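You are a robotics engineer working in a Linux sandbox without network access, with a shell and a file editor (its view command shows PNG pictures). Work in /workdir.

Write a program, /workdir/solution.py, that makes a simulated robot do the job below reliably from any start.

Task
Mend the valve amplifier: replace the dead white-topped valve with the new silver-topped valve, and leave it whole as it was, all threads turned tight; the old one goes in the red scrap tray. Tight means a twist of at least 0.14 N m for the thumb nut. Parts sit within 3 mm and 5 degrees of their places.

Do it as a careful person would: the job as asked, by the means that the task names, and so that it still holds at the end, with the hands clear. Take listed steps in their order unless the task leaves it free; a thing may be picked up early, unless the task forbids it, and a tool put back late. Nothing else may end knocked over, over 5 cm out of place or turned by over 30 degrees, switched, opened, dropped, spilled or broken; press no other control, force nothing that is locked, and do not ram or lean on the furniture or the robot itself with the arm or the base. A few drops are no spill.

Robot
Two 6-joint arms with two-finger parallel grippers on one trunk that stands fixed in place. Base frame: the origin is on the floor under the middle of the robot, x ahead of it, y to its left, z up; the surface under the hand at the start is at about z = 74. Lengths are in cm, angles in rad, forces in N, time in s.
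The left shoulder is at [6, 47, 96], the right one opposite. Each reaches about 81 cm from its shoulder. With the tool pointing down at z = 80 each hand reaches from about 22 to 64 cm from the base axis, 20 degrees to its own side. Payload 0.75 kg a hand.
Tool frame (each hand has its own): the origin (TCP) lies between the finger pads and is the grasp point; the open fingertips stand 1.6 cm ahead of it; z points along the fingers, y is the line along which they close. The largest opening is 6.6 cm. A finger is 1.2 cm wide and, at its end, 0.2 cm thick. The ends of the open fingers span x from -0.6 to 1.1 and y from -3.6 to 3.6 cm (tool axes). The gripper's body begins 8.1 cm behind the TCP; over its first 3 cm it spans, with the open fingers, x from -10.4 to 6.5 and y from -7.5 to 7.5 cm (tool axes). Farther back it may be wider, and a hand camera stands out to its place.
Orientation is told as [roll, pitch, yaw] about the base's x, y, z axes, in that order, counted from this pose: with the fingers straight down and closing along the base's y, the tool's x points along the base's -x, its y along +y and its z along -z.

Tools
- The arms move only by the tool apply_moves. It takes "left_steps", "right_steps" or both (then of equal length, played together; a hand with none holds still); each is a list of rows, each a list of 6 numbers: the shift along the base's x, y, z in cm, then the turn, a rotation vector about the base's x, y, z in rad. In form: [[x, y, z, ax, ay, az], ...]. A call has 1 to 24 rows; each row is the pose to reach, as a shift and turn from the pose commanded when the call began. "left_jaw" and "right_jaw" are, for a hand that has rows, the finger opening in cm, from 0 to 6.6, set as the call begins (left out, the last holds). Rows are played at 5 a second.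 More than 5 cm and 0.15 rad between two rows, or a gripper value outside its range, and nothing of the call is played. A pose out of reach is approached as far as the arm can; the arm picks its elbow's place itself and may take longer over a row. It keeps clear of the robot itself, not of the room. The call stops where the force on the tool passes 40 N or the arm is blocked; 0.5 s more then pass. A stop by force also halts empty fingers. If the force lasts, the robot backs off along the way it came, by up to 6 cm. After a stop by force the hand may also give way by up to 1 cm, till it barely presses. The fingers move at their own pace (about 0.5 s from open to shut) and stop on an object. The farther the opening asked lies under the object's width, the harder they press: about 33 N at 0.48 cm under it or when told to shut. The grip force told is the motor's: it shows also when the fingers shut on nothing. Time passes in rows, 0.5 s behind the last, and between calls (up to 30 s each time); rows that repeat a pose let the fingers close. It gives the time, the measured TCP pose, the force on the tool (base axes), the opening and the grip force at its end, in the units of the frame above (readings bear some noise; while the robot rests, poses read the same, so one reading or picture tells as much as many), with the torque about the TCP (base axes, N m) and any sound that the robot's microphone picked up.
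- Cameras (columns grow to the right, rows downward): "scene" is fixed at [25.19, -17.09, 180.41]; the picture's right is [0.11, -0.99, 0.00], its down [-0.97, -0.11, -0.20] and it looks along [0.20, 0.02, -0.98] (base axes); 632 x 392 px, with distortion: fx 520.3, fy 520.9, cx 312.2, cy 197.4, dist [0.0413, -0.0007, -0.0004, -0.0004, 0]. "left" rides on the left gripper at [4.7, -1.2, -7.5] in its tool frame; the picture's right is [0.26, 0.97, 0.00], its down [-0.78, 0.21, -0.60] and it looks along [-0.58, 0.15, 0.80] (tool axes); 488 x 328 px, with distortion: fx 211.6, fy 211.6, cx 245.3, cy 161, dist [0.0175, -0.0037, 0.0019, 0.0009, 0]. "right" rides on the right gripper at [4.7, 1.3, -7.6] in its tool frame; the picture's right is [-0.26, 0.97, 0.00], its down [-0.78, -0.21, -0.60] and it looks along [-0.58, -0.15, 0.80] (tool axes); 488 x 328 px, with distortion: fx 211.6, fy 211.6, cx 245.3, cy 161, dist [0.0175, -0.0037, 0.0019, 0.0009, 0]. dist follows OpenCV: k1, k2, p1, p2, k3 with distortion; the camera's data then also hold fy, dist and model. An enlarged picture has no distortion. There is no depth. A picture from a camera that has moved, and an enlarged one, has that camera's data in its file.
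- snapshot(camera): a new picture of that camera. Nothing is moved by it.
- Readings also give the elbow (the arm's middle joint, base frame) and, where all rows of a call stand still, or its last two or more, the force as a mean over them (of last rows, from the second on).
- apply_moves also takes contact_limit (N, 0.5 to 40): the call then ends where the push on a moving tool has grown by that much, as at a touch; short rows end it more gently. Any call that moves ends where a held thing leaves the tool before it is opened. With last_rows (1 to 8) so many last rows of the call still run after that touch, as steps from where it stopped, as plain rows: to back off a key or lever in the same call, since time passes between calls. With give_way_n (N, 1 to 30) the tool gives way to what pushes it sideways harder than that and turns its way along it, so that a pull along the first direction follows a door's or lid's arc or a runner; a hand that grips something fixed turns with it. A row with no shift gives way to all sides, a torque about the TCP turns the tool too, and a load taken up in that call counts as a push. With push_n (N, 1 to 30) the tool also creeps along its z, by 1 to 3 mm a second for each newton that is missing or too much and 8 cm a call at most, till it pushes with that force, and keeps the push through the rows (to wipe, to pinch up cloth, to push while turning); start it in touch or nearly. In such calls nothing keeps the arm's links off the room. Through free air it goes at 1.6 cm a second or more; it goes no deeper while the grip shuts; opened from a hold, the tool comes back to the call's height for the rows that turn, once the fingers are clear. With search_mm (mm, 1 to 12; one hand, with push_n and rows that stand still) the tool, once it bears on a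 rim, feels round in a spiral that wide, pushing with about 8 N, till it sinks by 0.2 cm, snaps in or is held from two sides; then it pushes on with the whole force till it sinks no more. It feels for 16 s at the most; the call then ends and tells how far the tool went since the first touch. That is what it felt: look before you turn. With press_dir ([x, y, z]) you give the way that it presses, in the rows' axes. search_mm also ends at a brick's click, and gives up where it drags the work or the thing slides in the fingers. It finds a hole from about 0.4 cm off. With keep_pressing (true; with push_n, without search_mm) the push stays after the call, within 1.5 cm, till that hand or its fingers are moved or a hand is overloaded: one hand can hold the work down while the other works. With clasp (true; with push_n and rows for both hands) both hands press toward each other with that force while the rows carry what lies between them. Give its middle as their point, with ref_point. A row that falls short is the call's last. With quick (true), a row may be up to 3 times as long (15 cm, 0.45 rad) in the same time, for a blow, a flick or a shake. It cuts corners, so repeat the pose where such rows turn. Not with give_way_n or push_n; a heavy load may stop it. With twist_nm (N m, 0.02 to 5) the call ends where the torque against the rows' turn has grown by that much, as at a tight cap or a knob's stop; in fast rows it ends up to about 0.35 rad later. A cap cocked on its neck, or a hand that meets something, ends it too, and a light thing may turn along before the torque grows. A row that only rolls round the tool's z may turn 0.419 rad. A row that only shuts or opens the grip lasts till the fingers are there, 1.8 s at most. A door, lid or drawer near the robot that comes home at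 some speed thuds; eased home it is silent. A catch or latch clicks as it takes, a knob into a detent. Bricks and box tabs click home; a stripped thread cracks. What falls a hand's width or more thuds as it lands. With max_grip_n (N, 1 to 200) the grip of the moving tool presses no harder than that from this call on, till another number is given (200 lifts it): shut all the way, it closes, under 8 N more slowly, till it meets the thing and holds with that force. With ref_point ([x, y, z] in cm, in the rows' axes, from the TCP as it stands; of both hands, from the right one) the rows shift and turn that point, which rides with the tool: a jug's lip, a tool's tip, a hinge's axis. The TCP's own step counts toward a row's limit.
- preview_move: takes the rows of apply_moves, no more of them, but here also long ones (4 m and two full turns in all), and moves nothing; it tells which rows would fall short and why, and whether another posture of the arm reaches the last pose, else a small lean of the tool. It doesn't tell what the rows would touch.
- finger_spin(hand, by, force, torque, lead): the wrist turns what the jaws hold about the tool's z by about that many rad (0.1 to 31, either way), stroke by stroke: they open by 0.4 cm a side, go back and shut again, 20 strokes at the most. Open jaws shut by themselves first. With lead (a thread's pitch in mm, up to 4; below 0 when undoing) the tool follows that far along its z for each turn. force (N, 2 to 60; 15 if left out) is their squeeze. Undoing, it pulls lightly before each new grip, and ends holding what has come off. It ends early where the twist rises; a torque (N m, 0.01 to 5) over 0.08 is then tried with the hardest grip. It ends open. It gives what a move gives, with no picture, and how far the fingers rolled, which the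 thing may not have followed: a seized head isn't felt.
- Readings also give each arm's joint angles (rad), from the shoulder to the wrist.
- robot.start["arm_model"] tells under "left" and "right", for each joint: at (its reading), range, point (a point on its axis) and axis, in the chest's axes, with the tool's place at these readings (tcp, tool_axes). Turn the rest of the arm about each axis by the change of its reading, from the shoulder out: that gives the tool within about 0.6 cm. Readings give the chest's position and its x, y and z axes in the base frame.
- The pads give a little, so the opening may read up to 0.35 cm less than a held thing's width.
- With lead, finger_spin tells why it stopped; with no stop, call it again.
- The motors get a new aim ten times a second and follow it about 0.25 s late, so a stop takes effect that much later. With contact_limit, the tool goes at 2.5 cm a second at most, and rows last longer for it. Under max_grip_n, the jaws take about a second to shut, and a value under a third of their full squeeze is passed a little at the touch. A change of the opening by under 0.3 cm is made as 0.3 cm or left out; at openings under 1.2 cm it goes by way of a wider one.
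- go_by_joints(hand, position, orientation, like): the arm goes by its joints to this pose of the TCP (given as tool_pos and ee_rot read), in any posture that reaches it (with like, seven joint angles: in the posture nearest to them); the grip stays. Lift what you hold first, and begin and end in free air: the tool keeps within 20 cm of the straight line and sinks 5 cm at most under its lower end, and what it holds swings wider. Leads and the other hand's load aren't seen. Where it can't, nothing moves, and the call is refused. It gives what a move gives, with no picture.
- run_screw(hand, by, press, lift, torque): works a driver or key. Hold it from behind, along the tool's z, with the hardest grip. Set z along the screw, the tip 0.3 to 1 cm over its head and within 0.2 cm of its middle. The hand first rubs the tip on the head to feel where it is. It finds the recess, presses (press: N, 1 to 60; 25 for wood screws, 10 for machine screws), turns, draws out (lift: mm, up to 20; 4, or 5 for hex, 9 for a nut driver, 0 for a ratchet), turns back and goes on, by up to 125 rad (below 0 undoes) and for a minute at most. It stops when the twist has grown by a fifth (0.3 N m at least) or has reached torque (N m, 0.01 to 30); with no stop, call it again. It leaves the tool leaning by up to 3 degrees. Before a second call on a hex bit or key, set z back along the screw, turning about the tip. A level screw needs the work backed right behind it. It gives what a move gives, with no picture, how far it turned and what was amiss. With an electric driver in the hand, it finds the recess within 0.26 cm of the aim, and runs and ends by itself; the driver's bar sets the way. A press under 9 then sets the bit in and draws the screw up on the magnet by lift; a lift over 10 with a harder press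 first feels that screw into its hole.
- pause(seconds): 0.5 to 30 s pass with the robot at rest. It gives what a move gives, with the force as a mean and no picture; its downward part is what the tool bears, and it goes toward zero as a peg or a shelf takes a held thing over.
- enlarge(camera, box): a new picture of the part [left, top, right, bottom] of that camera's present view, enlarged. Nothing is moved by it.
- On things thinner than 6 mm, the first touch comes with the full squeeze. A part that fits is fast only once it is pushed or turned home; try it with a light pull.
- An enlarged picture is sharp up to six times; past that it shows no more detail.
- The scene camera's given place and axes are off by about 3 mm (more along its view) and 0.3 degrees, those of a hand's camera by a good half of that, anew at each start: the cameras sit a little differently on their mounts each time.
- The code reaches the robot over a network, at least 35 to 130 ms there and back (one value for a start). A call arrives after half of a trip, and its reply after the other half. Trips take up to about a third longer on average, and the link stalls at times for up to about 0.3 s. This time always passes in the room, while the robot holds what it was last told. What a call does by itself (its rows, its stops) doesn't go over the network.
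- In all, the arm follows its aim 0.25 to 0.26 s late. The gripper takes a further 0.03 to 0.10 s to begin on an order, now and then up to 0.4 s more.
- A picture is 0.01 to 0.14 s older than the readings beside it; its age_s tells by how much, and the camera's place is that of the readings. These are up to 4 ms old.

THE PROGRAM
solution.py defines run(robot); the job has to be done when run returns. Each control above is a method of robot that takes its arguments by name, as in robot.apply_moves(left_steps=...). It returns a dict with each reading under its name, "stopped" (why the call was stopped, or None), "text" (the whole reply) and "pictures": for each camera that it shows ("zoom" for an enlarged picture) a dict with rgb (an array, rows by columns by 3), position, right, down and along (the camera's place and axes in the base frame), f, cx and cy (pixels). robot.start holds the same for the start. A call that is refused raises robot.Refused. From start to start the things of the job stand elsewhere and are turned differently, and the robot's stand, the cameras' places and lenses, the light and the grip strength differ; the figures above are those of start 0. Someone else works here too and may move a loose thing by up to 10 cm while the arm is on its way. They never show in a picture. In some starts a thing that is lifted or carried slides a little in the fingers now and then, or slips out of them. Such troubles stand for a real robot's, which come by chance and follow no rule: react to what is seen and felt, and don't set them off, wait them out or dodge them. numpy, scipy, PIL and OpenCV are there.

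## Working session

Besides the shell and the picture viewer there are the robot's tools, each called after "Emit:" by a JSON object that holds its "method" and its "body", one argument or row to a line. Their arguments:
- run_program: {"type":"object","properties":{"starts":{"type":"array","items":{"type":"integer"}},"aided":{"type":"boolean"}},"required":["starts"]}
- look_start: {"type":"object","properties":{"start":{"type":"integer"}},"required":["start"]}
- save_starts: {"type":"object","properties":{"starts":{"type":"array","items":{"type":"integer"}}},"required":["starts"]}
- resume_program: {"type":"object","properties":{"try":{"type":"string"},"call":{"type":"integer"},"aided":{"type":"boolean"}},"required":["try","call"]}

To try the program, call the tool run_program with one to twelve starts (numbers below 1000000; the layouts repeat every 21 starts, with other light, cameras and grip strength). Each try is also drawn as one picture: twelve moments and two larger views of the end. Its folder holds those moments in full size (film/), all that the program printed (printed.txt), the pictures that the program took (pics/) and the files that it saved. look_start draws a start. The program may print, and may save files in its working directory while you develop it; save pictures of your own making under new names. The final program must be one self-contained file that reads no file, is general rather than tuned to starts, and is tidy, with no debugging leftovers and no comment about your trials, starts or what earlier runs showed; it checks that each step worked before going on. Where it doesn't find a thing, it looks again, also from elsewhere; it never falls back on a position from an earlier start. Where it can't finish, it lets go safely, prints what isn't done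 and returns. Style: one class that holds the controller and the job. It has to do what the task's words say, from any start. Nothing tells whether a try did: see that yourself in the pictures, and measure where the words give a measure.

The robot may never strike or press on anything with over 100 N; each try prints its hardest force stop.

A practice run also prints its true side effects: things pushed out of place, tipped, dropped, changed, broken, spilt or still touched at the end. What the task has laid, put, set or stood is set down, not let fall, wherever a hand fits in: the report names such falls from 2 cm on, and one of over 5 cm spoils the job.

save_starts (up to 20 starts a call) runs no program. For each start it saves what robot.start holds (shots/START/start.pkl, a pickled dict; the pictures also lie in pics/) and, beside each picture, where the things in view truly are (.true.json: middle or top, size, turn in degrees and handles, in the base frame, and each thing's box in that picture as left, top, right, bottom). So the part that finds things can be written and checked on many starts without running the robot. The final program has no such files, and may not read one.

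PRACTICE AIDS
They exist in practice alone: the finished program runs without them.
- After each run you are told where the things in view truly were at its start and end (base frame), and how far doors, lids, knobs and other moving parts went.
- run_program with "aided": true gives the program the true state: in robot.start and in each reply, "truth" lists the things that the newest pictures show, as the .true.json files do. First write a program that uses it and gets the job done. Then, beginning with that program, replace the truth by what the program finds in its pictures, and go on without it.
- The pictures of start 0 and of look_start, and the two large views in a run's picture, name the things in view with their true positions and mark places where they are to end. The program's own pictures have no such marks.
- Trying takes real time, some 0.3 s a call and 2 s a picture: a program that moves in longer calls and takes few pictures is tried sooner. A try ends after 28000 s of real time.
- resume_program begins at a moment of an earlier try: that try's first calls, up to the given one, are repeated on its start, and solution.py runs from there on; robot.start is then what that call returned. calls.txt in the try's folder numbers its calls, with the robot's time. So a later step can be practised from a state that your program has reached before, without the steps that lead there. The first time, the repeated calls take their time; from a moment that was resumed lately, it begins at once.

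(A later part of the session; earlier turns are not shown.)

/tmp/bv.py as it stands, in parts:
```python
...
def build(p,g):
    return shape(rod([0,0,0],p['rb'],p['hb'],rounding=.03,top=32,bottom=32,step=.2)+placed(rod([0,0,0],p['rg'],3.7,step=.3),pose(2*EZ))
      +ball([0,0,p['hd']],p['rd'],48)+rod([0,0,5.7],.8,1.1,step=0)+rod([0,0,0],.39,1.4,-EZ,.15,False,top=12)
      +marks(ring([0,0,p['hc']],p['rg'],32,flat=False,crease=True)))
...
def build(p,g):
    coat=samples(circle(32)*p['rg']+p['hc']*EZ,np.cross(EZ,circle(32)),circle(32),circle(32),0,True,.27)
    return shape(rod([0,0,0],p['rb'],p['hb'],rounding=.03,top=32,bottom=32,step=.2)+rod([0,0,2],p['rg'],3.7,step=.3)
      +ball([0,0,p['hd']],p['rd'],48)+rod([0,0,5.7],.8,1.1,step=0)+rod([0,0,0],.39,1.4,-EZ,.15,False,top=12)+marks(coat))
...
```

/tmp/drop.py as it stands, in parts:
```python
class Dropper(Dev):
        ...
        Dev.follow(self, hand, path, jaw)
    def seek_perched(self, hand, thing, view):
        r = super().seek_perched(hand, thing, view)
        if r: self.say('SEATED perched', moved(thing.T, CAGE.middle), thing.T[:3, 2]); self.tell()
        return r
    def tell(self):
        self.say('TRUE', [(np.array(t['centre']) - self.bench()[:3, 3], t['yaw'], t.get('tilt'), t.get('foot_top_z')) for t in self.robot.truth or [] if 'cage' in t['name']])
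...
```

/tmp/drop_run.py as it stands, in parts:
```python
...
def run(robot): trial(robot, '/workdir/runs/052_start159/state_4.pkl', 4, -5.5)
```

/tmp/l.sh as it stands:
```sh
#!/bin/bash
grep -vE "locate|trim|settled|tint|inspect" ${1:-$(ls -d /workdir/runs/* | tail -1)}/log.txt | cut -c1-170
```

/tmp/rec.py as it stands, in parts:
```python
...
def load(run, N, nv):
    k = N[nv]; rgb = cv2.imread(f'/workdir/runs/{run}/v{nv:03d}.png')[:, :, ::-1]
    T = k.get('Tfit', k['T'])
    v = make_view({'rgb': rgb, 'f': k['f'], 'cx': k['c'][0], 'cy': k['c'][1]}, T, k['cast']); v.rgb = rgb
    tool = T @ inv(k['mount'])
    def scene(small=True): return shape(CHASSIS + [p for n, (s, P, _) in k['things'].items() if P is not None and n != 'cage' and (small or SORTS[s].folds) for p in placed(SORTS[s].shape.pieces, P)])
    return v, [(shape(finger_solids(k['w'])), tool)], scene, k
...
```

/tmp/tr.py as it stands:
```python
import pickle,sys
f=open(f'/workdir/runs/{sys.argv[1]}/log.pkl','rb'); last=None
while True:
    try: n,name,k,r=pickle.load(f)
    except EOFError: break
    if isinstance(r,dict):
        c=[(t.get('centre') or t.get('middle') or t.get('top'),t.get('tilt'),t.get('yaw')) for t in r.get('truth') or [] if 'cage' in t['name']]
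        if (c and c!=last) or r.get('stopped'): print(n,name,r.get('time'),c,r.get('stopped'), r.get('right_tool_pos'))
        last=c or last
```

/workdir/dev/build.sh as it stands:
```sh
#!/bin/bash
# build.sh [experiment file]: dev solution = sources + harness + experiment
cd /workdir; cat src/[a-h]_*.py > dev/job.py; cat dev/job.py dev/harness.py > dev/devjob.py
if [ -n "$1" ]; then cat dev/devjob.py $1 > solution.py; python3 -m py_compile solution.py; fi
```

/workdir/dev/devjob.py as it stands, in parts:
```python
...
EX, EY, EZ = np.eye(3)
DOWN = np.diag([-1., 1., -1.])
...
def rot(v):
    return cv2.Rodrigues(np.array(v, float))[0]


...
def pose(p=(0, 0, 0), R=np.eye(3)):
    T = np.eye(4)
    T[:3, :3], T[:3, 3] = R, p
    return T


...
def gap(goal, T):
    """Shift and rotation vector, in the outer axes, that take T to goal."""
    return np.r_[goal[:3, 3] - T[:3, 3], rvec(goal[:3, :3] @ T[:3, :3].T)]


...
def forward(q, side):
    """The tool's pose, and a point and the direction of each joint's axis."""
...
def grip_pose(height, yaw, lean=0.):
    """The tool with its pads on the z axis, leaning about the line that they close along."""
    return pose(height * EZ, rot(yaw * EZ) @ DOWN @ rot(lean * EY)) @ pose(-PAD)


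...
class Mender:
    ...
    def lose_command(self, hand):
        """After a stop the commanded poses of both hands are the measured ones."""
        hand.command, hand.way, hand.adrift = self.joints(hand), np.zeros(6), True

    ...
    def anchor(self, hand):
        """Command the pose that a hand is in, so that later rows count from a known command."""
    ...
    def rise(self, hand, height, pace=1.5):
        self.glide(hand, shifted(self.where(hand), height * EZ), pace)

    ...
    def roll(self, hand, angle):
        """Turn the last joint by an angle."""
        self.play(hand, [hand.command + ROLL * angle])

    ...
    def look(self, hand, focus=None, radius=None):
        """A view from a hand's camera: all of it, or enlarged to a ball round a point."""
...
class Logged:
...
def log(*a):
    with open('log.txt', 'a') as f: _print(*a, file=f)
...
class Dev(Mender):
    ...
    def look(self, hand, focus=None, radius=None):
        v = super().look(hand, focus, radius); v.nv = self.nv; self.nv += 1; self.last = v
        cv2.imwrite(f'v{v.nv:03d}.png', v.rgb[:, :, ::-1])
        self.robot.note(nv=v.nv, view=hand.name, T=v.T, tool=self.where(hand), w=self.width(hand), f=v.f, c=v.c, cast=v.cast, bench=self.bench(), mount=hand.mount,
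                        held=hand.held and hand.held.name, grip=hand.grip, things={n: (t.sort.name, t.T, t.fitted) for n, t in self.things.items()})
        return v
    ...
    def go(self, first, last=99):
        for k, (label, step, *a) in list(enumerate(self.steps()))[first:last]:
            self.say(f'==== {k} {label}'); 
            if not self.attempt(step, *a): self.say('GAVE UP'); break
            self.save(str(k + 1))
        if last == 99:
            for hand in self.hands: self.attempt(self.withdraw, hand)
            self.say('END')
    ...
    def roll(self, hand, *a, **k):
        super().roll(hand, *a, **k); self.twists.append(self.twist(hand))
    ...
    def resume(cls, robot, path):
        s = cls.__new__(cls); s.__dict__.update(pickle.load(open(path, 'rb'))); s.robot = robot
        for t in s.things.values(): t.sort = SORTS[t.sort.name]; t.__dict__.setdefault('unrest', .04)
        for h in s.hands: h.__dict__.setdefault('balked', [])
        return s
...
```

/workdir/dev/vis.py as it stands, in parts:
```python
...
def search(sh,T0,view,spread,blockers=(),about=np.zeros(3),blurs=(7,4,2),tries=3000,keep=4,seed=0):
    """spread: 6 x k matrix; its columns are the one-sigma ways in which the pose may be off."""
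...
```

View /tmp/sheet.png

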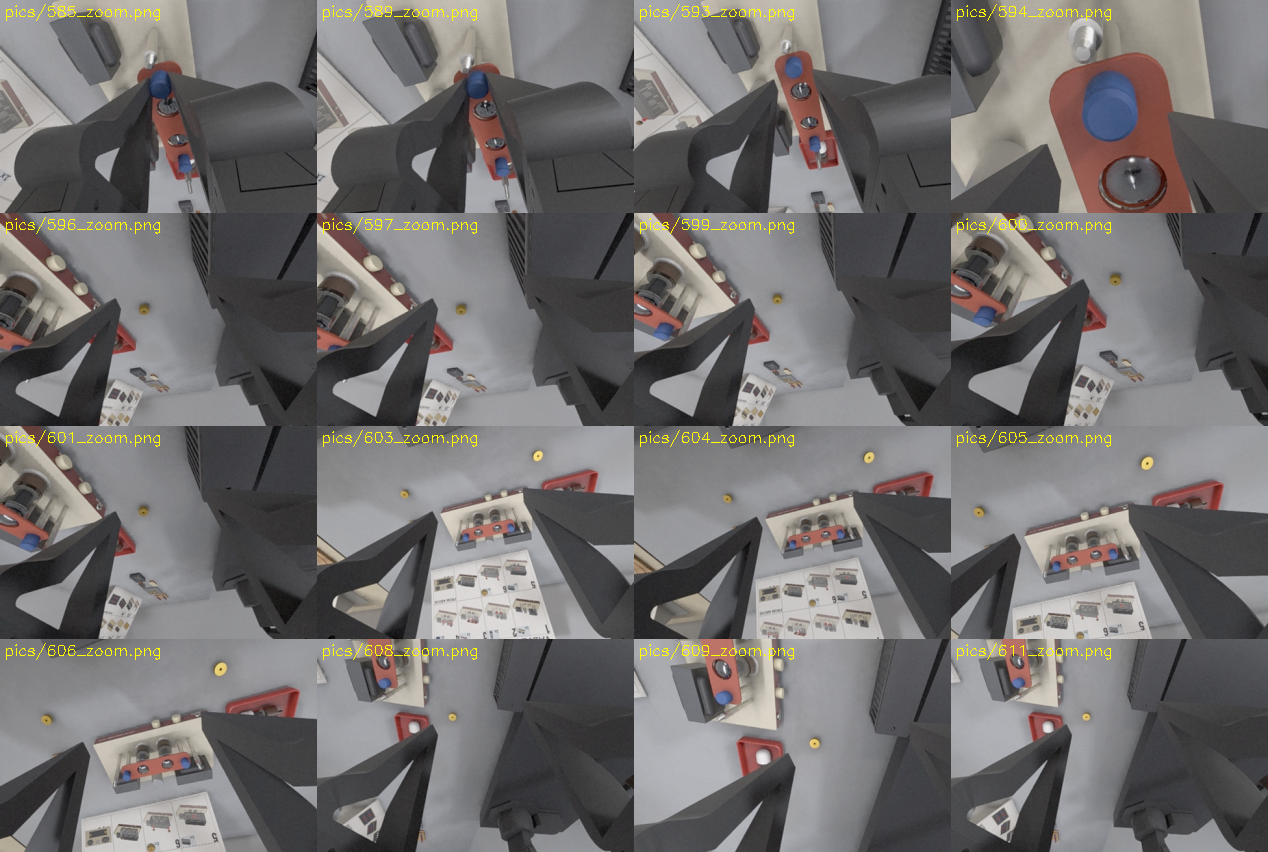

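Emit:
{"method": "run_program", "body": {
  "starts": [224],
  "aided": true
}}

```text
start 224: the program ran to its end; ended at 1068 s after 797 calls; force stops 0; side effects: none; picture: runs/099_start224/film.png
truly, at the start (base frame, cm): valve cage middle [45.7, -5.0, 82.6], turned -90.0 degrees; silver-topped valve middle [57.2, -26.0, 75.5], turned -81.0 degrees; thumb nut middle [45.7, 2.8, 88.2], turned -90.0 degrees; thumb nut middle [45.7, -12.8, 88.2], turned -90.0 degrees; amp scrap top [46.0, 18.2, 74.4], turned -90.0 degrees; red scrap tray middle [46.0, 18.2, 75.4], turned -90.0 degrees; amplifier chassis middle [48.0, -5.0, 81.3], turned -90.0 degrees
truly, at the end (base frame, cm): valve cage middle [45.6, -4.9, 82.6], turned -90.0 degrees; thumb nut middle [45.7, 2.8, 88.2], turned 115.0 degrees; thumb nut middle [45.7, -12.8, 88.2], turned -49.0 degrees; dead white-topped valve middle [45.4, 18.0, 75.9], turned -177.0 degrees; amp scrap top [46.0, 18.2, 74.4], turned -90.0 degrees; pickup cover middle [51.5, 51.5, 74.9], turned -90.0 degrees; red scrap tray middle [46.0, 18.2, 75.4], turned -90.0 degrees; cream coil middle [47.5, 64.0, 74.6], turned -86.0 degrees
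Trouble: the left hand does not get to its place.
```

```bash
cd /workdir; grep -E "====|RECOVER|cage" runs/099_start224/log.txt | cut -c1-190 | head -60; python3 /tmp/tr.py 099_start224 | cut -c1-100 | tail -22
```

```text
[0s c0] ==== 0 find the things
[23s c19] ==== 1 stand the new valve up
[73s c63] ==== 2 undo the right nut
[189s c118] ==== 3 undo the left nut
[314s c182] ==== 4 lift the cage off
[314s c182] plan cage 0.46 0.1s right [ 0.73  0.78  1.09  0.25  1.11 -0.93] -> [-17.   2.   0.] [ 1.02  0.54  1.68  0.25  0.7  -0.71]
  v35 spot cage 0.76 n100 [ 0.01 -0.02  3.8 ] by [ 0.01 -0.02  0.  ] [-0.   0.  -0.1] 
[331s c193] grasp cage 5.54 [ 6.9  6.8 -0.2]
  v36 inspect cage 0.80 n102 [-0.07 -0.02  0.05] [-0.2 -0.  -0.2] 
[343s c202] release cage off [ 0.   -0.03 -0.01] force [-1.8 -2.8  6. ]
  v38 spot cage 0.88 n104 [-17.12   1.98   0.05] by [-0.04  0.02  0.05] [-0.  -0.   0.4] 
[345s c206] ==== 5 pull the right cap
[369s c228] ==== 6 pull the left cap
[407s c258] ==== 7 lift the retainer off
[437s c285] ==== 8 find the dead valve
[443s c287] ==== 9 take the dead valve out
[504s c338] ==== 10 plug the new valve in
[560s c391] ==== 11 put the retainer back
[609s c437] ==== 12 push the left cap on
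[659s c483] ==== 13 push the right cap on
[703s c523] ==== 14 put the cage back
[703s c523] plan cage 0.46 0.1s right [ 1.03  0.54  1.68  0.24  0.7  -0.72] -> [0.  0.  3.8] [ 0.73  0.77  1.1   0.25  1.1  -0.93]
  v106 spot cage 0.88 n102 [-17.1    1.99   0.05] by [0.02 0.01 0.05] [-0. -0. -0.] 
[720s c539] grasp cage 5.54 [ 0.1  0.  -0.7]
  v108 inspect cage 0.83 n204 [ 0.03 -0.01 -0.04] [-0.1  0.3 -0. ] 
  v110 inspect cage 0.85 n204 [ 0.03 -0.01 -0.04] [-0.1  0.3 -0. ] 
  v111 inspect cage 0.83 n101 [ 0.02 -0.02 -0.04] [-0.   0.5 -0. ] 
[741s c562] height cage seen 0.69 joints [-0.04  0.06  0.69] force [-2.6 -1.9  1.7]
  v112 inspect cage 0.78 n101 [-0.01 -0.01 -0.04] [-0.   0.9  0. ] 
[746s c566] height cage seen -0.01 joints [ 0.07  0.13 -0.01] force [ 6.5  6.7 13.2]
[748s c567] release cage off [0.06 0.2  0.01] force [7.5 7.3 1.6]
  v114 spot cage 0.75 n98 [-0.    0.03  3.8 ] by [-0.    0.03  0.  ] [ 0.  0. -0.] 
[750s c571] ==== 15 tighten the right nut
[887s c668] ==== 16 tighten the left nut
[937s c702] RECOVER <run_path>.Trouble: the left hand does not get to its place
[1062s c795] ==== 17 put the dead valve in the tray
200 apply_moves 341.2 [([28.5, -3.1, 79.0], 1, -90.0)] None [28.67, -3.77, 81.54]
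201 apply_moves 341.9 [([28.5, -3.1, 78.9], 0, -90.0)] None [28.7, -3.75, 81.52]
539 apply_moves 719.5 [([28.6, -3.1, 78.9], 0, -90.0)] None [28.75, -3.72, 81.26]
540 apply_moves 721.1 [([28.5, -3.4, 80.4], 1, -90.0)] None [28.64, -4.05, 82.7]
541 apply_moves 722.1 [([28.4, -3.7, 81.5], 1, -90.0)] None [28.58, -4.34, 83.88]
542 apply_moves 724.9 [([46.0, -5.3, 95.3], 1, -91.0)] None [46.1, -5.64, 97.72]
543 enlarge None [([46.0, -5.3, 95.3], 1, -90.0)] None None
545 apply_moves 726.5 [([46.0, -5.1, 94.6], 0, -90.0)] None [46.12, -5.48, 96.97]
546 apply_moves 729.0 [([45.7, -5.3, 84.9], 0, -90.0)] None [45.8, -5.7, 87.32]
547 apply_moves 730.0 [([45.8, -5.2, 84.1], 0, -90.0)] None [45.83, -5.66, 86.57]
550 apply_moves 731.7 [([45.6, -5.3, 85.5], 1, -90.0)] None [45.7, -5.67, 87.94]
551 apply_moves 732.6 [([45.7, -5.3, 84.4], 0, -90.0)] None [45.79, -5.7, 86.86]
552 apply_moves 733.4 [([45.6, -5.2, 84.2], 0, -90.0)] None [45.71, -5.64, 86.67]
553 apply_moves 734.4 [([45.5, -5.3, 85.7], 1, -90.0)] None [45.64, -5.74, 88.07]
554 apply_moves 735.4 [([45.7, -5.3, 84.6], 0, -90.0)] None [45.79, -5.73, 87.0]
555 apply_moves 736.2 [([45.6, -5.1, 84.4], 1, -90.0)] None [45.69, -5.52, 86.82]
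556 apply_moves 737.1 [([45.6, -5.0, 84.2], 1, -90.0)] None [45.69, -5.47, 86.64]
557 apply_moves 737.9 [([45.4, -5.1, 83.8], 1, -90.0)] None [45.55, -5.56, 86.27]
558 apply_moves 738.7 [([45.5, -5.1, 83.8], 1, -90.0)] None [45.58, -5.54, 86.24]
559 apply_moves 739.5 [([45.5, -5.1, 83.7], 1, -90.0)] None [45.6, -5.52, 86.17]
561 apply_moves 741.0 [([45.5, -5.1, 83.3], 1, -90.0)] None [45.59, -5.5, 85.71]
563 apply_moves 743.0 [([45.6, -4.9, 82.6], 0, -90.0)] None [45.74, -5.37, 85.03]
```

```bash
cd /workdir; sed -n 538,546p runs/098_start224/calls.txt | tr '\n' ';'
python3 - <<'EOF'
s=open('/tmp/drop.py').read()
a=s.index("    def seek_perched"); b=s.index("    def tell")
s=s[:a]+s[b:]
s+='''
def again(robot, state, first, last=None):
    m = Dropper.resume(Logged(robot), state); m.nv = 500; m.now = robot.start
    for h in m.hands: h.held = None; m.lose_command(h)
    m.anchor(m.right)
    m.go(first, last or first + 1)
    m.look(m.right); m.tell()
'''
open('/tmp/drop.py','w').write(s)
EOF
cat > /tmp/g.sh <<'EOF'
#!/bin/bash
cp /tmp/drop.py /tmp/drop_run.py
echo "def run(robot): again(robot, '/workdir/runs/$1/state_$2.pkl', $2, ${3:-None})" >> /tmp/drop_run.py
bash /workdir/dev/build.sh /tmp/drop_run.py
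EOF
bash /tmp/g.sh 099_start224 14
```

```text
538 730.2 s enlarge;539 732.4 s apply_moves;540 733.5 s apply_moves;541 734.7 s apply_moves;542 734.8 s enlarge;543 734.9 s enlarge;544 738.3 s apply_moves;545 738.4 s enlarge;546 738.5 s enlarge;
```

Emit:
{"method": "resume_program", "body": {
  "try": "098_start224",
  "call": 544,
  "aided": true
}}

```text
start 224: the program ran to its end; ended at 882 s after 139 calls; force stops 0; side effects: none; picture: runs/100_start224/film.png
truly, at the start (base frame, cm): valve cage middle [45.7, -5.0, 82.6], turned -90.0 degrees; silver-topped valve middle [57.2, -26.0, 75.5], turned -81.0 degrees; thumb nut middle [45.7, 2.8, 88.2], turned -90.0 degrees; thumb nut middle [45.7, -12.8, 88.2], turned -90.0 degrees; amp scrap top [46.0, 18.2, 74.4], turned -90.0 degrees; red scrap tray middle [46.0, 18.2, 75.4], turned -90.0 degrees; amplifier chassis middle [48.0, -5.0, 81.3], turned -90.0 degrees
truly, at the end (base frame, cm): valve cage middle [45.6, -5.1, 82.6], turned -90.0 degrees; thumb nut middle [34.5, 10.6, 74.7], turned -67.0 degrees; thumb nut middle [34.3, -26.1, 74.7], turned 176.0 degrees; dead white-topped valve middle [45.5, 18.1, 75.9], turned -177.0 degrees; amp scrap top [46.0, 18.2, 74.4], turned -90.0 degrees; amplifier chassis middle [47.9, -5.0, 81.3], turned -90.0 degrees; red scrap tray middle [46.0, 18.2, 75.4], turned -90.0 degrees; amplifier leaflet middle [77.3, -14.1, 87.3], turned -87.0 degrees; pickup cover middle [51.5, 51.5, 74.9], turned -90.0 degrees; cream coil middle [47.5, 64.0, 74.6], turned -86.0 degrees
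Trouble: the cage is not where it was.
Trouble: the right hand does not get to its place.
Trouble: the right hand does not get to its place.
Trouble: the right hand does not get to its place.
Trouble: the right hand does not get to its place.
```

```bash
cd /workdir; bash /tmp/l.sh | head -60; cat > /tmp/pl.py <<'EOF'
import pickle,sys,numpy as np
np.set_printoptions(precision=3,suppress=True,linewidth=200)
f=open(f'/workdir/runs/{sys.argv[1]}/log.pkl','rb'); a,b=int(sys.argv[2]),int(sys.argv[3])
while True:
    try: n,name,k,r=pickle.load(f)
    except EOFError: break
    if a<=n<=b:
        if name=='note' and 'play' in k: print('    ',k['by'][:2],'q-c',k['q']-k['c'])
        elif name in('apply_moves','go_by_joints'): print(n,name,r['right_tool_pos'],r['right_ee_rot'],r['right_contact_force'],r['right_joint angles'],[l for l in r['text'].split('\n') if not l.startswith(('left_', 'right_', 'chest','time','truth'))])
EOF
python3 /tmp/pl.py 100_start224 8 26 | cut -c1-260
```

```text
[739s c524] ==== 14 put the cage back
[739s c524] plan cage 0.46 0.1s right [ 1.03  0.54  1.68  0.24  0.7  -0.72] -> [0.  0.  3.8] [ 0.73  0.77  1.1   0.25  1.1  -0.93]
  v501 spot cage 0.19 n94 [-17.72   1.98   0.  ] by [-0.59  0.    0.  ] [ 0.  -0.   9.1] BAD
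[740s c527] RECOVER <run_path>.Trouble: the cage is not where it was
  v503 recognise cage 0.69 [-24.84   1.9   -0.75] [0.   0.01 1.  ] n56 1.4s
  v504 recognise cage 0.48 [-1.78 17.85  0.04] [-0. -0.  1.] n38 1.9s
  v505 recognise cage 0.94 [-1.59  2.75  4.72] [-0.44 -0.    0.9 ] n50 1.4s
[743s c533] plan cage 1.71 0.0s right [ 1.15  0.38  1.95  0.16  0.62 -0.61] -> [0.  0.  3.8] [ 0.7   0.71  1.21  0.26  1.07 -0.97]
  v507 spot cage 0.84 n110 [-24.07  -1.01   0.13] by [ 0.04 -1.14  0.19] [ 2.9  1.3 -2. ] 
     STOPPED: None ['time: 754.0', "right hand out of reach, approached as far as the arm can: row 5 (row 5: the arm would meet the robot's body; short by 0.8 cm and 0.0 
     STOPPED: None ['time: 754.8', "right hand out of reach, approached as far as the arm can: row 1 (row 1: the arm would meet the robot's body; short by 0.4 cm and 0.0 
     STOPPED: None ['time: 755.8', "right hand out of reach, approached as far as the arm can: row 2 (row 2: the arm would meet the robot's body; short by 0.6 cm and 0.0 
     STOPPED: None ['time: 756.6', "right hand out of reach, approached as far as the arm can: row 1 (row 1: the arm would meet the robot's body; short by 0.6 cm and 0.01
     STOPPED: None ['time: 757.4', "right hand out of reach, approached as far as the arm can: row 1 (row 1: the arm would meet the robot's body; short by 0.4 cm and 0.01
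     STOPPED: None ['time: 758.1', "right hand out of reach, approached as far as the arm can: row 1 (row 1: the arm would meet the robot's body; short by 0.5 cm and 0.01
     STOPPED: None ['time: 758.9', "right hand out of reach, approached as far as the arm can: row 1 (row 1: the arm would meet the robot's body; short by 0.4 cm and 0.01
     STOPPED: None ['time: 759.7', "right hand out of reach, approached as far as the arm can: row 1 (row 1: the arm would meet the robot's body; short by 0.6 cm and 0.01
     STOPPED: None ['time: 760.5', "right hand out of reach, approached as far as the arm can: row 1 (row 1: the arm would meet the robot's body; short by 0.4 cm and 0.01
[762s c548] RECOVER <run_path>.Trouble: the right hand does not get to its place
[764s c550] plan cage 0.51 0.1s right [ 1.18  0.44  1.82  0.08  0.77 -0.47] -> [0.  0.  3.8] [ 0.77  0.86  0.92  0.1   1.29 -0.81]
  v509 spot cage 0.81 n112 [-23.95  -1.02   0.09] by [ 0.12 -0.01 -0.04] [0.3 0.8 0.1] 
     STOPPED: None ['time: 769.2', "right hand out of reach, approached as far as the arm can: row 5 (row 5: the arm would meet the robot's body; short by 0.7 cm and 0.0 
     STOPPED: None ['time: 770.0', "right hand out of reach, approached as far as the arm can: row 1 (row 1: the arm would meet the robot's body; short by 0.5 cm and 0.01
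     STOPPED: None ['time: 771.0', "right hand out of reach, approached as far as the arm can: row 2 (row 2: the arm would meet the robot's body; short by 0.7 cm and 0.0 
     STOPPED: None ['time: 771.8', "right hand out of reach, approached as far as the arm can: row 1 (row 1: the arm would meet the robot's body; short by 0.4 cm and 0.01
     STOPPED: None ['time: 772.5', "right hand out of reach, approached as far as the arm can: row 1 (row 1: the arm would meet the robot's body; short by 0.3 cm and 0.01
     STOPPED: None ['time: 773.3', "right hand out of reach, approached as far as the arm can: row 1 (row 1: the arm would meet the robot's body; short by 0.4 cm and 0.01
     STOPPED: None ['time: 774.1', "right hand out of reach, approached as far as the arm can: row 1 (row 1: the arm would meet the robot's body; short by 0.3 cm and 0.01
     STOPPED: None ['time: 774.9', "right hand out of reach, approached as far as the arm can: row 1 (row 1: the arm would meet the robot's body; short by 0.4 cm and 0.01
     STOPPED: None ['time: 775.7', "right hand out of reach, approached as far as the arm can: row 1 (row 1: the arm would meet the robot's body; short by 0.3 cm and 0.01
[777s c565] RECOVER <run_path>.Trouble: the right hand does not get to its place
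[779s c567] plan cage 0.65 0.1s right [1.17 0.43 1.84 0.1  0.76 2.65] -> [0.  0.  3.8] [0.77 0.82 0.98 0.1  1.26 2.33]
  v511 spot cage 0.89 n134 [-23.82  -0.99   0.09] by [0.13 0.03 0.01] [-0.  -0.1  0.3] 
     STOPPED: None ['time: 789.4', "right hand out of reach, approached as far as the arm can: row 4 (row 4: the arm would meet the robot's body; short by 0.5 cm and 0.0 
     STOPPED: None ['time: 790.2', "right hand out of reach, approached as far as the arm can: row 1 (row 1: the arm would meet the robot's body; short by 0.6 cm and 0.0 
     STOPPED: None ['time: 791.2', "right hand out of reach, approached as far as the arm can: row 2 (row 2: the arm would meet the robot's body; short by 0.8 cm and 0.0 
     STOPPED: None ['time: 792.0', "right hand out of reach, approached as far as the arm can: row 1 (row 1: the arm would meet the robot's body; short by 0.3 cm and 0.01
     STOPPED: None ['time: 792.9', "right hand out of reach, approached as far as the arm can: row 2 (row 2: the arm would meet the robot's body; short by 0.7 cm and 0.01
     STOPPED: None ['time: 793.7', "right hand out of reach, approached as far as the arm can: row 1 (row 1: the arm would meet the robot's body; short by 0.3 cm and 0.01
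     STOPPED: None ['time: 794.7', "right hand out of reach, approached as far as the arm can: row 2 (row 2: the arm would meet the robot's body; short by 0.7 cm and 0.01
     STOPPED: None ['time: 796.7', "right hand out of reach, approached as far as the arm can: row 3 (row 3: the arm would meet the robot's body; short by 0.7 cm and 0.0 
[798s c583] RECOVER <run_path>.Trouble: the right hand does not get to its place
[800s c585] plan cage 1.56 0.3s right [ 1.17  0.45  1.81  0.01  0.92 -0.43] -> [0.  0.  3.8] [ 0.78  0.85  0.93 -0.01  1.39 -0.77]
  v513 spot cage 0.82 n136 [-23.78  -0.82  -0.06] by [ 0.04  0.18 -0.15] [-0.7  0.2 -0.7] 
     STOPPED: None ['time: 810.9', "right hand out of reach, approached as far as the arm can: row 5 (row 5: the arm would meet the robot's body; short by 0.7 cm and 0.0 
     STOPPED: None ['time: 811.7', "right hand out of reach, approached as far as the arm can: row 1 (row 1: the arm would meet the robot's body; short by 0.6 cm and 0.0 
     STOPPED: None ['time: 812.5', "right hand out of reach, approached as far as the arm can: row 1 (row 1: the arm would meet the robot's body; short by 0.3 cm and 0.0 
     STOPPED: None ['time: 813.2', "right hand out of reach, approached as far as the arm can: row 1 (row 1: the arm would meet the robot's body; short by 0.6 cm and 0.0 
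     STOPPED: None ['time: 814.2', "right hand out of reach, approached as far as the arm can: row 2 (row 2: the arm would meet the robot's body; short by 0.8 cm and 0.0 
     STOPPED: None ['time: 815.0', "right hand out of reach, approached as far as the arm can: row 1 (row 1: the arm would meet the robot's body; short by 0.5 cm and 0.0 
     STOPPED: None ['time: 816.0', "right hand out of reach, approached as far as the arm can: row 2 (row 2: the arm would meet the robot's body; short by 0.7 cm and 0.0 
     STOPPED: None ['time: 816.8', "right hand out of reach, approached as far as the arm can: row 1 (row 1: the arm would meet the robot's body; short by 0.5 cm and 0.0 
     STOPPED: None ['time: 817.6', "right hand out of reach, approached as far as the arm can: row 1 (row 1: the arm would meet the robot's body; short by 0.4 cm and 0.0 
[819s c601] RECOVER <run_path>.Trouble: the right hand does not get to its place
[821s c603] plan cage 1.76 0.2s right [1.17 0.44 1.82 0.   0.92 2.72] -> [0.  0.  3.8] [ 0.78  0.82  0.97 -0.01  1.37  2.36]
  v515 spot cage 0.88 n110 [-23.61  -0.59   0.02] by [0.17 0.22 0.08] [0.7 0.  0.1] 
     STOPPED: None ['time: 831.8', "right hand out of reach, approached as far as the arm can: row 6 (row 6: the arm would meet the robot's body; short by 0.9 cm and 0.0 
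     STOPPED: None ['time: 833.3', "right hand out of reach, approached as far as the arm can: row 1 (row 1: the arm would meet the robot's body; short by 0.8 cm and 0.0 
     STOPPED: None ['time: 834.9', "right hand out of reach, approached as far as the arm can: row 1 (row 1: the arm would meet the robot's body; short by 0.6 cm and 0.0 
     STOPPED: None ['time: 836.6', "right hand out of reach, approached as far as the arm can: row 2 (row 2: the arm would meet the robot's body; short by 0.5 cm and 0.0 
11 apply_moves [21.83, -7.45, 87.64] [-0.016, -0.221, 1.641] [4.2, 10.1, -2.8] [1.148, 0.258, 0.0, 1.888, 0.126, 0.798, -0.571] ["right joints allow a turn about the tool's z of: [3.491, -2.443]"]
     ['follow', 'follow'] q-c [-0.004  0.028 -0.002  0.004  0.006 -0.008]
14 apply_moves [21.83, -9.01, 86.72] [0.002, -0.269, 1.6] [4.5, 10.4, -3.2] [1.115, 0.222, 0.0, 1.993, 0.195, 0.7, -0.621] ["right joints allow a turn about the tool's z of: [3.665, -2.443]"]
     ['follow', 'follow'] q-c [ 0.004  0.026 -0.003 -0.012  0.009  0.007]
15 apply_moves [21.73, -9.05, 83.68] [0.007, -0.271, 1.597] [0.5, 2.0, 4.2] [1.115, 0.284, 0.0, 2.025, 0.229, 0.607, -0.656] ["right hand out of reach, approached as far as the arm can: row 5 (row 5: the arm would meet the robot's body; short by 0.8 cm and 0.0
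     ['follow', 'follow'] q-c [0. 0. 0. 0. 0. 0.]
16 apply_moves [21.75, -9.08, 83.57] [0.007, -0.269, 1.595] [0.8, 1.2, 3.2] [1.115, 0.288, 0.0, 2.025, 0.229, 0.606, -0.656] ["right hand out of reach, approached as far as the arm can: row 1 (row 1: the arm would meet the robot's body; short by 0.4 cm and 0.0
     ['follow', 'follow'] q-c [0. 0. 0. 0. 0. 0.]
17 apply_moves [21.77, -9.09, 83.38] [0.009, -0.267, 1.593] [-0.6, -0.6, 3.2] [1.114, 0.291, 0.0, 2.025, 0.23, 0.602, -0.658] ["right hand out of reach, approached as far as the arm can: row 2 (row 2: the arm would meet the robot's body; short by 0.6 cm and 0.
     ['follow', 'follow'] q-c [0. 0. 0. 0. 0. 0.]
18 apply_moves [21.77, -9.09, 83.38] [0.009, -0.267, 1.593] [-1.0, 0.2, 3.2] [1.114, 0.291, 0.0, 2.025, 0.23, 0.602, -0.658] ["right hand out of reach, approached as far as the arm can: row 1 (row 1: the arm would meet the robot's body; short by 0.6 cm and 0.0
     ['follow', 'follow'] q-c [0. 0. 0. 0. 0. 0.]
19 apply_moves [21.77, -9.1, 83.37] [0.009, -0.267, 1.593] [1.1, -0.9, 3.7] [1.114, 0.291, 0.0, 2.026, 0.23, 0.602, -0.658] ["right hand out of reach, approached as far as the arm can: row 1 (row 1: the arm would meet the robot's body; short by 0.4 cm and 0.01
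     ['follow', 'follow'] q-c [0. 0. 0. 0. 0. 0.]
20 apply_moves [21.78, -9.1, 83.36] [0.009, -0.267, 1.593] [-1.0, -0.5, 3.6] [1.114, 0.291, 0.0, 2.026, 0.23, 0.602, -0.658] ["right hand out of reach, approached as far as the arm can: row 1 (row 1: the arm would meet the robot's body; short by 0.5 cm and 0.0
     ['follow', 'follow'] q-c [0. 0. 0. 0. 0. 0.]
21 apply_moves [21.78, -9.11, 83.35] [0.009, -0.267, 1.593] [0.5, -0.8, 4.4] [1.114, 0.291, 0.0, 2.026, 0.23, 0.602, -0.658] ["right hand out of reach, approached as far as the arm can: row 1 (row 1: the arm would meet the robot's body; short by 0.4 cm and 0.0
     ['follow', 'follow'] q-c [0. 0. 0. 0. 0. 0.]
22 apply_moves [21.78, -9.11, 83.34] [0.009, -0.267, 1.593] [0.0, 0.2, 3.9] [1.114, 0.291, 0.0, 2.026, 0.23, 0.602, -0.658] ["right hand out of reach, approached as far as the arm can: row 1 (row 1: the arm would meet the robot's body; short by 0.6 cm and 0.01
     ['follow', 'follow'] q-c [0. 0. 0. 0. 0. 0.]
23 apply_moves [21.78, -9.11, 83.34] [0.009, -0.267, 1.593] [-0.9, -0.8, 4.0] [1.114, 0.293, 0.0, 2.026, 0.23, 0.602, -0.658] ["right hand out of reach, approached as far as the arm can: row 1 (row 1: the arm would meet the robot's body; short by 0.4 cm and 0.
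     ['follow', 'follow'] q-c [0. 0. 0. 0. 0. 0.]
24 apply_moves [21.91, -8.54, 83.5] [0.004, -0.297, 1.583] [-0.4, -1.7, 3.3] [1.114, 0.293, 0.0, 2.026, 0.251, 0.572, -0.667] ["right joints allow a turn about the tool's z of: [3.665, -2.269]"]
     ['inch', 'trim'] q-c [ 0.     0.     0.     0.003  0.004 -0.009]
25 apply_moves [22.09, -8.49, 83.52] [-0.005, -0.3, 1.586] [-0.1, -0.4, 4.3] [1.114, 0.293, 0.0, 2.026, 0.244, 0.565, -0.663] ["right joints allow a turn about the tool's z of: [3.665, -2.269]"]
     ['inch', 'trim'] q-c [ 0.     0.     0.     0.005  0.    -0.005]
26 go_by_joints [22.04, -8.54, 83.48] [-0.003, -0.299, 1.586] [-1.4, -2.9, -2.2] [1.114, 0.293, 0.0, 2.026, 0.244, 0.569, -0.663] []
```

```bash
cd /workdir; bash /tmp/l.sh | tail -22 | cut -c1-150; cat > /tmp/prev.py <<'EOF'
import re
def run(robot):
    now = robot.start
    def P(r): return pose(r['right_tool_pos'], Rotation.from_euler('xyz', r['right_ee_rot']).as_matrix() @ DOWN)
    m = Dev.resume(Logged(robot), '/workdir/runs/099_start224/state_14.pkl'); m.now = robot.start
    for h in m.hands: m.lose_command(h)
    m.anchor(m.right); m.rise(m.right, 8)
    here = forward(m.right.command, 1)[0]; here[:3, 3] += m.right.shoulder
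    first = True
    for name, R in [('yaw90', grip_pose(0, np.pi / 2)[:3, :3]), ('yaw-90', grip_pose(0, -np.pi / 2)[:3, :3]), ('yaw0', grip_pose(0, 0)[:3, :3]),
                    ('yaw90 roll.15', rot(.15 * EY) @ grip_pose(0, np.pi / 2)[:3, :3]), ('yaw90 roll.3', rot(.3 * EY) @ grip_pose(0, np.pi / 2)[:3, :3])]:
        for y in (0, -8, -16, -24):
            out = []
            for z in (76, 82, 86, 92):
                xs = np.arange(28, 14, -.75)
                rows = [list(gap(pose([x, y, z], R), here)) for x in xs]
                try:
                    r = robot.preview_move(right_steps=rows)
                except robot.Refused as e:
                    out.append('refused ' + str(e)[:80]); continue
                if first: log(r['text']); first = False
                k = re.search(r'row (\d+)[^;]*', r['text'])
                out.append(f'z{z}: ' + (f'{xs[int(k.group(1)) - 1]:.1f}' + ('b' if 'body' in k.group(0) else k.group(0)[:50]) if k else 'all'))
            log(name, y, out)
EOF
bash dev/build.sh /tmp/prev.py
```

```text
     STOPPED: None ['time: 816.8', "right hand out of reach, approached as far as the arm can: row 1 (row 1: the arm would meet the robot's body; shor
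     STOPPED: None ['time: 817.6', "right hand out of reach, approached as far as the arm can: row 1 (row 1: the arm would meet the robot's body; shor
[819s c601] RECOVER <run_path>.Trouble: the right hand does not get to its place
[821s c603] plan cage 1.76 0.2s right [1.17 0.44 1.82 0.   0.92 2.72] -> [0.  0.  3.8] [ 0.78  0.82  0.97 -0.01  1.37  2.36]
  v515 spot cage 0.88 n110 [-23.61  -0.59   0.02] by [0.17 0.22 0.08] [0.7 0.  0.1] 
     STOPPED: None ['time: 831.8', "right hand out of reach, approached as far as the arm can: row 6 (row 6: the arm would meet the robot's body; shor
     STOPPED: None ['time: 833.3', "right hand out of reach, approached as far as the arm can: row 1 (row 1: the arm would meet the robot's body; shor
     STOPPED: None ['time: 834.9', "right hand out of reach, approached as far as the arm can: row 1 (row 1: the arm would meet the robot's body; shor
     STOPPED: None ['time: 836.6', "right hand out of reach, approached as far as the arm can: row 2 (row 2: the arm would meet the robot's body; shor
     STOPPED: None ['time: 838.4', "right hand out of reach, approached as far as the arm can: row 2 (row 2: the arm would meet the robot's body; shor
     STOPPED: None ['time: 840.7', "right hand out of reach, approached as far as the arm can: row 1 (row 1: the arm would meet the robot's body; shor
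     STOPPED: None ['time: 841.5', "right hand out of reach, approached as far as the arm can: row 1 (row 1: the arm would meet the robot's body; shor
     STOPPED: None ['time: 842.3', "right hand out of reach, approached as far as the arm can: row 1 (row 1: the arm would meet the robot's body; shor
     STOPPED: None ['time: 843.0', "right hand out of reach, approached as far as the arm can: row 1 (row 1: the arm would meet the robot's body; shor
     STOPPED: None ['time: 843.8', "right hand out of reach, approached as far as the arm can: row 1 (row 1: the arm would meet the robot's body; shor
[845s c625] grasp cage 5.54 [ 1.5  3.8 -0.5]
[872s c652] height cage seen 0.46 joints [0.08 0.11 0.42] force [-6.8 -6.6  0.8]
[877s c656] height cage seen -0.00 joints [ 0.08  0.19 -0.07] force [13.1 10.6 12.6]
[879s c657] release cage off [ 0.17  0.29 -0.01] force [15.1 15.2  2.5]
  v523 spot cage 0.89 n111 [-0.  -0.   3.8] by [-0. -0. -0.] [-0.  0. -0.] 
[881s c661] CHECKPOINT 15
[881s c662] TRUE [(array([-0.17,  0.06,  8.53]), -90.0, 0, [77.7, 87.5])]
```

Emit:
{"method": "resume_program", "body": {
  "try": "098_start224",
  "call": 544,
  "aided": true
}}

```text
start 224: the program ran to its end; ended at 746 s after 82 calls; force stops 0; side effects: none; picture: runs/101_start224/film.png
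truly, at the start (base frame, cm): valve cage middle [45.7, -5.0, 82.6], turned -90.0 degrees; silver-topped valve middle [57.2, -26.0, 75.5], turned -81.0 degrees; thumb nut middle [45.7, 2.8, 88.2], turned -90.0 degrees; thumb nut middle [45.7, -12.8, 88.2], turned -90.0 degrees; amp scrap top [46.0, 18.2, 74.4], turned -90.0 degrees; red scrap tray middle [46.0, 18.2, 75.4], turned -90.0 degrees; amplifier chassis middle [48.0, -5.0, 81.3], turned -90.0 degrees
truly, at the end (base frame, cm): valve retainer middle [45.7, -5.0, 85.1], turned -90.0 degrees; valve cage middle [21.5, -6.0, 78.9], turned -88.0 degrees; silver-topped valve middle [45.7, -2.6, 81.1], turned -90.0 degrees; silver-topped valve middle [45.7, -7.4, 81.1], turned -2.0 degrees; push-on cap middle [45.7, 0.6, 86.1], turned -91.0 degrees; push-on cap middle [45.7, -10.6, 86.1], turned -92.0 degrees; thumb nut middle [34.5, 10.6, 74.7], turned -67.0 degrees; thumb nut middle [34.3, -26.1, 74.7], turned 176.0 degrees; dead white-topped valve middle [45.5, 18.1, 75.9], turned -177.0 degrees; amp scrap top [46.0, 18.2, 74.4], turned -90.0 degrees; amplifier chassis middle [47.9, -5.0, 81.3], turned -90.0 degrees; red scrap tray middle [46.0, 18.2, 75.4], turned -90.0 degrees; pickup cover middle [51.5, 51.5, 74.9], turned -90.0 degrees; cream coil middle [47.5, 64.0, 74.6], turned -86.0 degrees
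```

```bash
cd /workdir; cut -c1-400 $(ls -d runs/* | tail -1)/log.txt
```

```text
right hand would fall short: row 6, 7, 8, 9, 10, 11, 12, 13, 14, 15, 16, 17, 18, 19 (row 6: the arm would meet the robot's body; short by 1.0 cm and 0.0 rad; no clear posture reaches the last pose from here)
yaw90 0 ['z76: 24.2b', 'z82: 22.0b', 'z86: all', 'z92: all']
yaw90 -8 ['z76: 24.2b', 'z82: 22.0b', 'z86: all', 'z92: all']
yaw90 -16 ['z76: 24.2b', 'z82: 22.0b', 'z86: all', 'z92: all']
yaw90 -24 ['z76: 24.2b', 'z82: 22.0b', 'z86: all', 'z92: all']
yaw-90 0 ['z76: 24.2b', 'z82: 22.0b', 'z86: all', 'z92: all']
yaw-90 -8 ['z76: 24.2b', 'z82: 22.0b', 'z86: all', 'z92: all']
yaw-90 -16 ['z76: 24.2b', 'z82: 22.0b', 'z86: all', 'z92: all']
yaw-90 -24 ['z76: 25.0b', 'z82: 22.0b', 'z86: all', 'z92: all']
yaw0 0 ['z76: 22.8b', 'z82: 19.0b', 'z86: all', 'z92: all']
yaw0 -8 ['z76: 22.8b', 'z82: 19.0b', 'z86: all', 'z92: all']
yaw0 -16 ['z76: 22.8b', 'z82: 19.0b', 'z86: all', 'z92: all']
yaw0 -24 ['z76: 22.8b', 'z82: 19.0b', 'z86: all', 'z92: all']
yaw90 roll.15 0 ['z76: 22.0b', 'z82: 21.2b', 'z86: all', 'z92: all']
yaw90 roll.15 -8 ['z76: 22.0b', 'z82: 21.2b', 'z86: all', 'z92: all']
yaw90 roll.15 -16 ['z76: 22.0b', 'z82: 21.2b', 'z86: all', 'z92: all']
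yaw90 roll.15 -24 ['z76: 22.0b', 'z82: 21.2b', 'z86: all', 'z92: all']
yaw90 roll.3 0 ['z76: 21.2b', 'z82: 21.2b', 'z86: 14.5b', 'z92: all']
yaw90 roll.3 -8 ['z76: 21.2b', 'z82: 21.2b', 'z86: 14.5b', 'z92: all']
yaw90 roll.3 -16 ['z76: 21.2b', 'z82: 21.2b', 'z86: 14.5b', 'z92: all']
yaw90 roll.3 -24 ['z76: 22.0b', 'z82: 21.2b', 'z86: 14.5b', 'z92: all']
```

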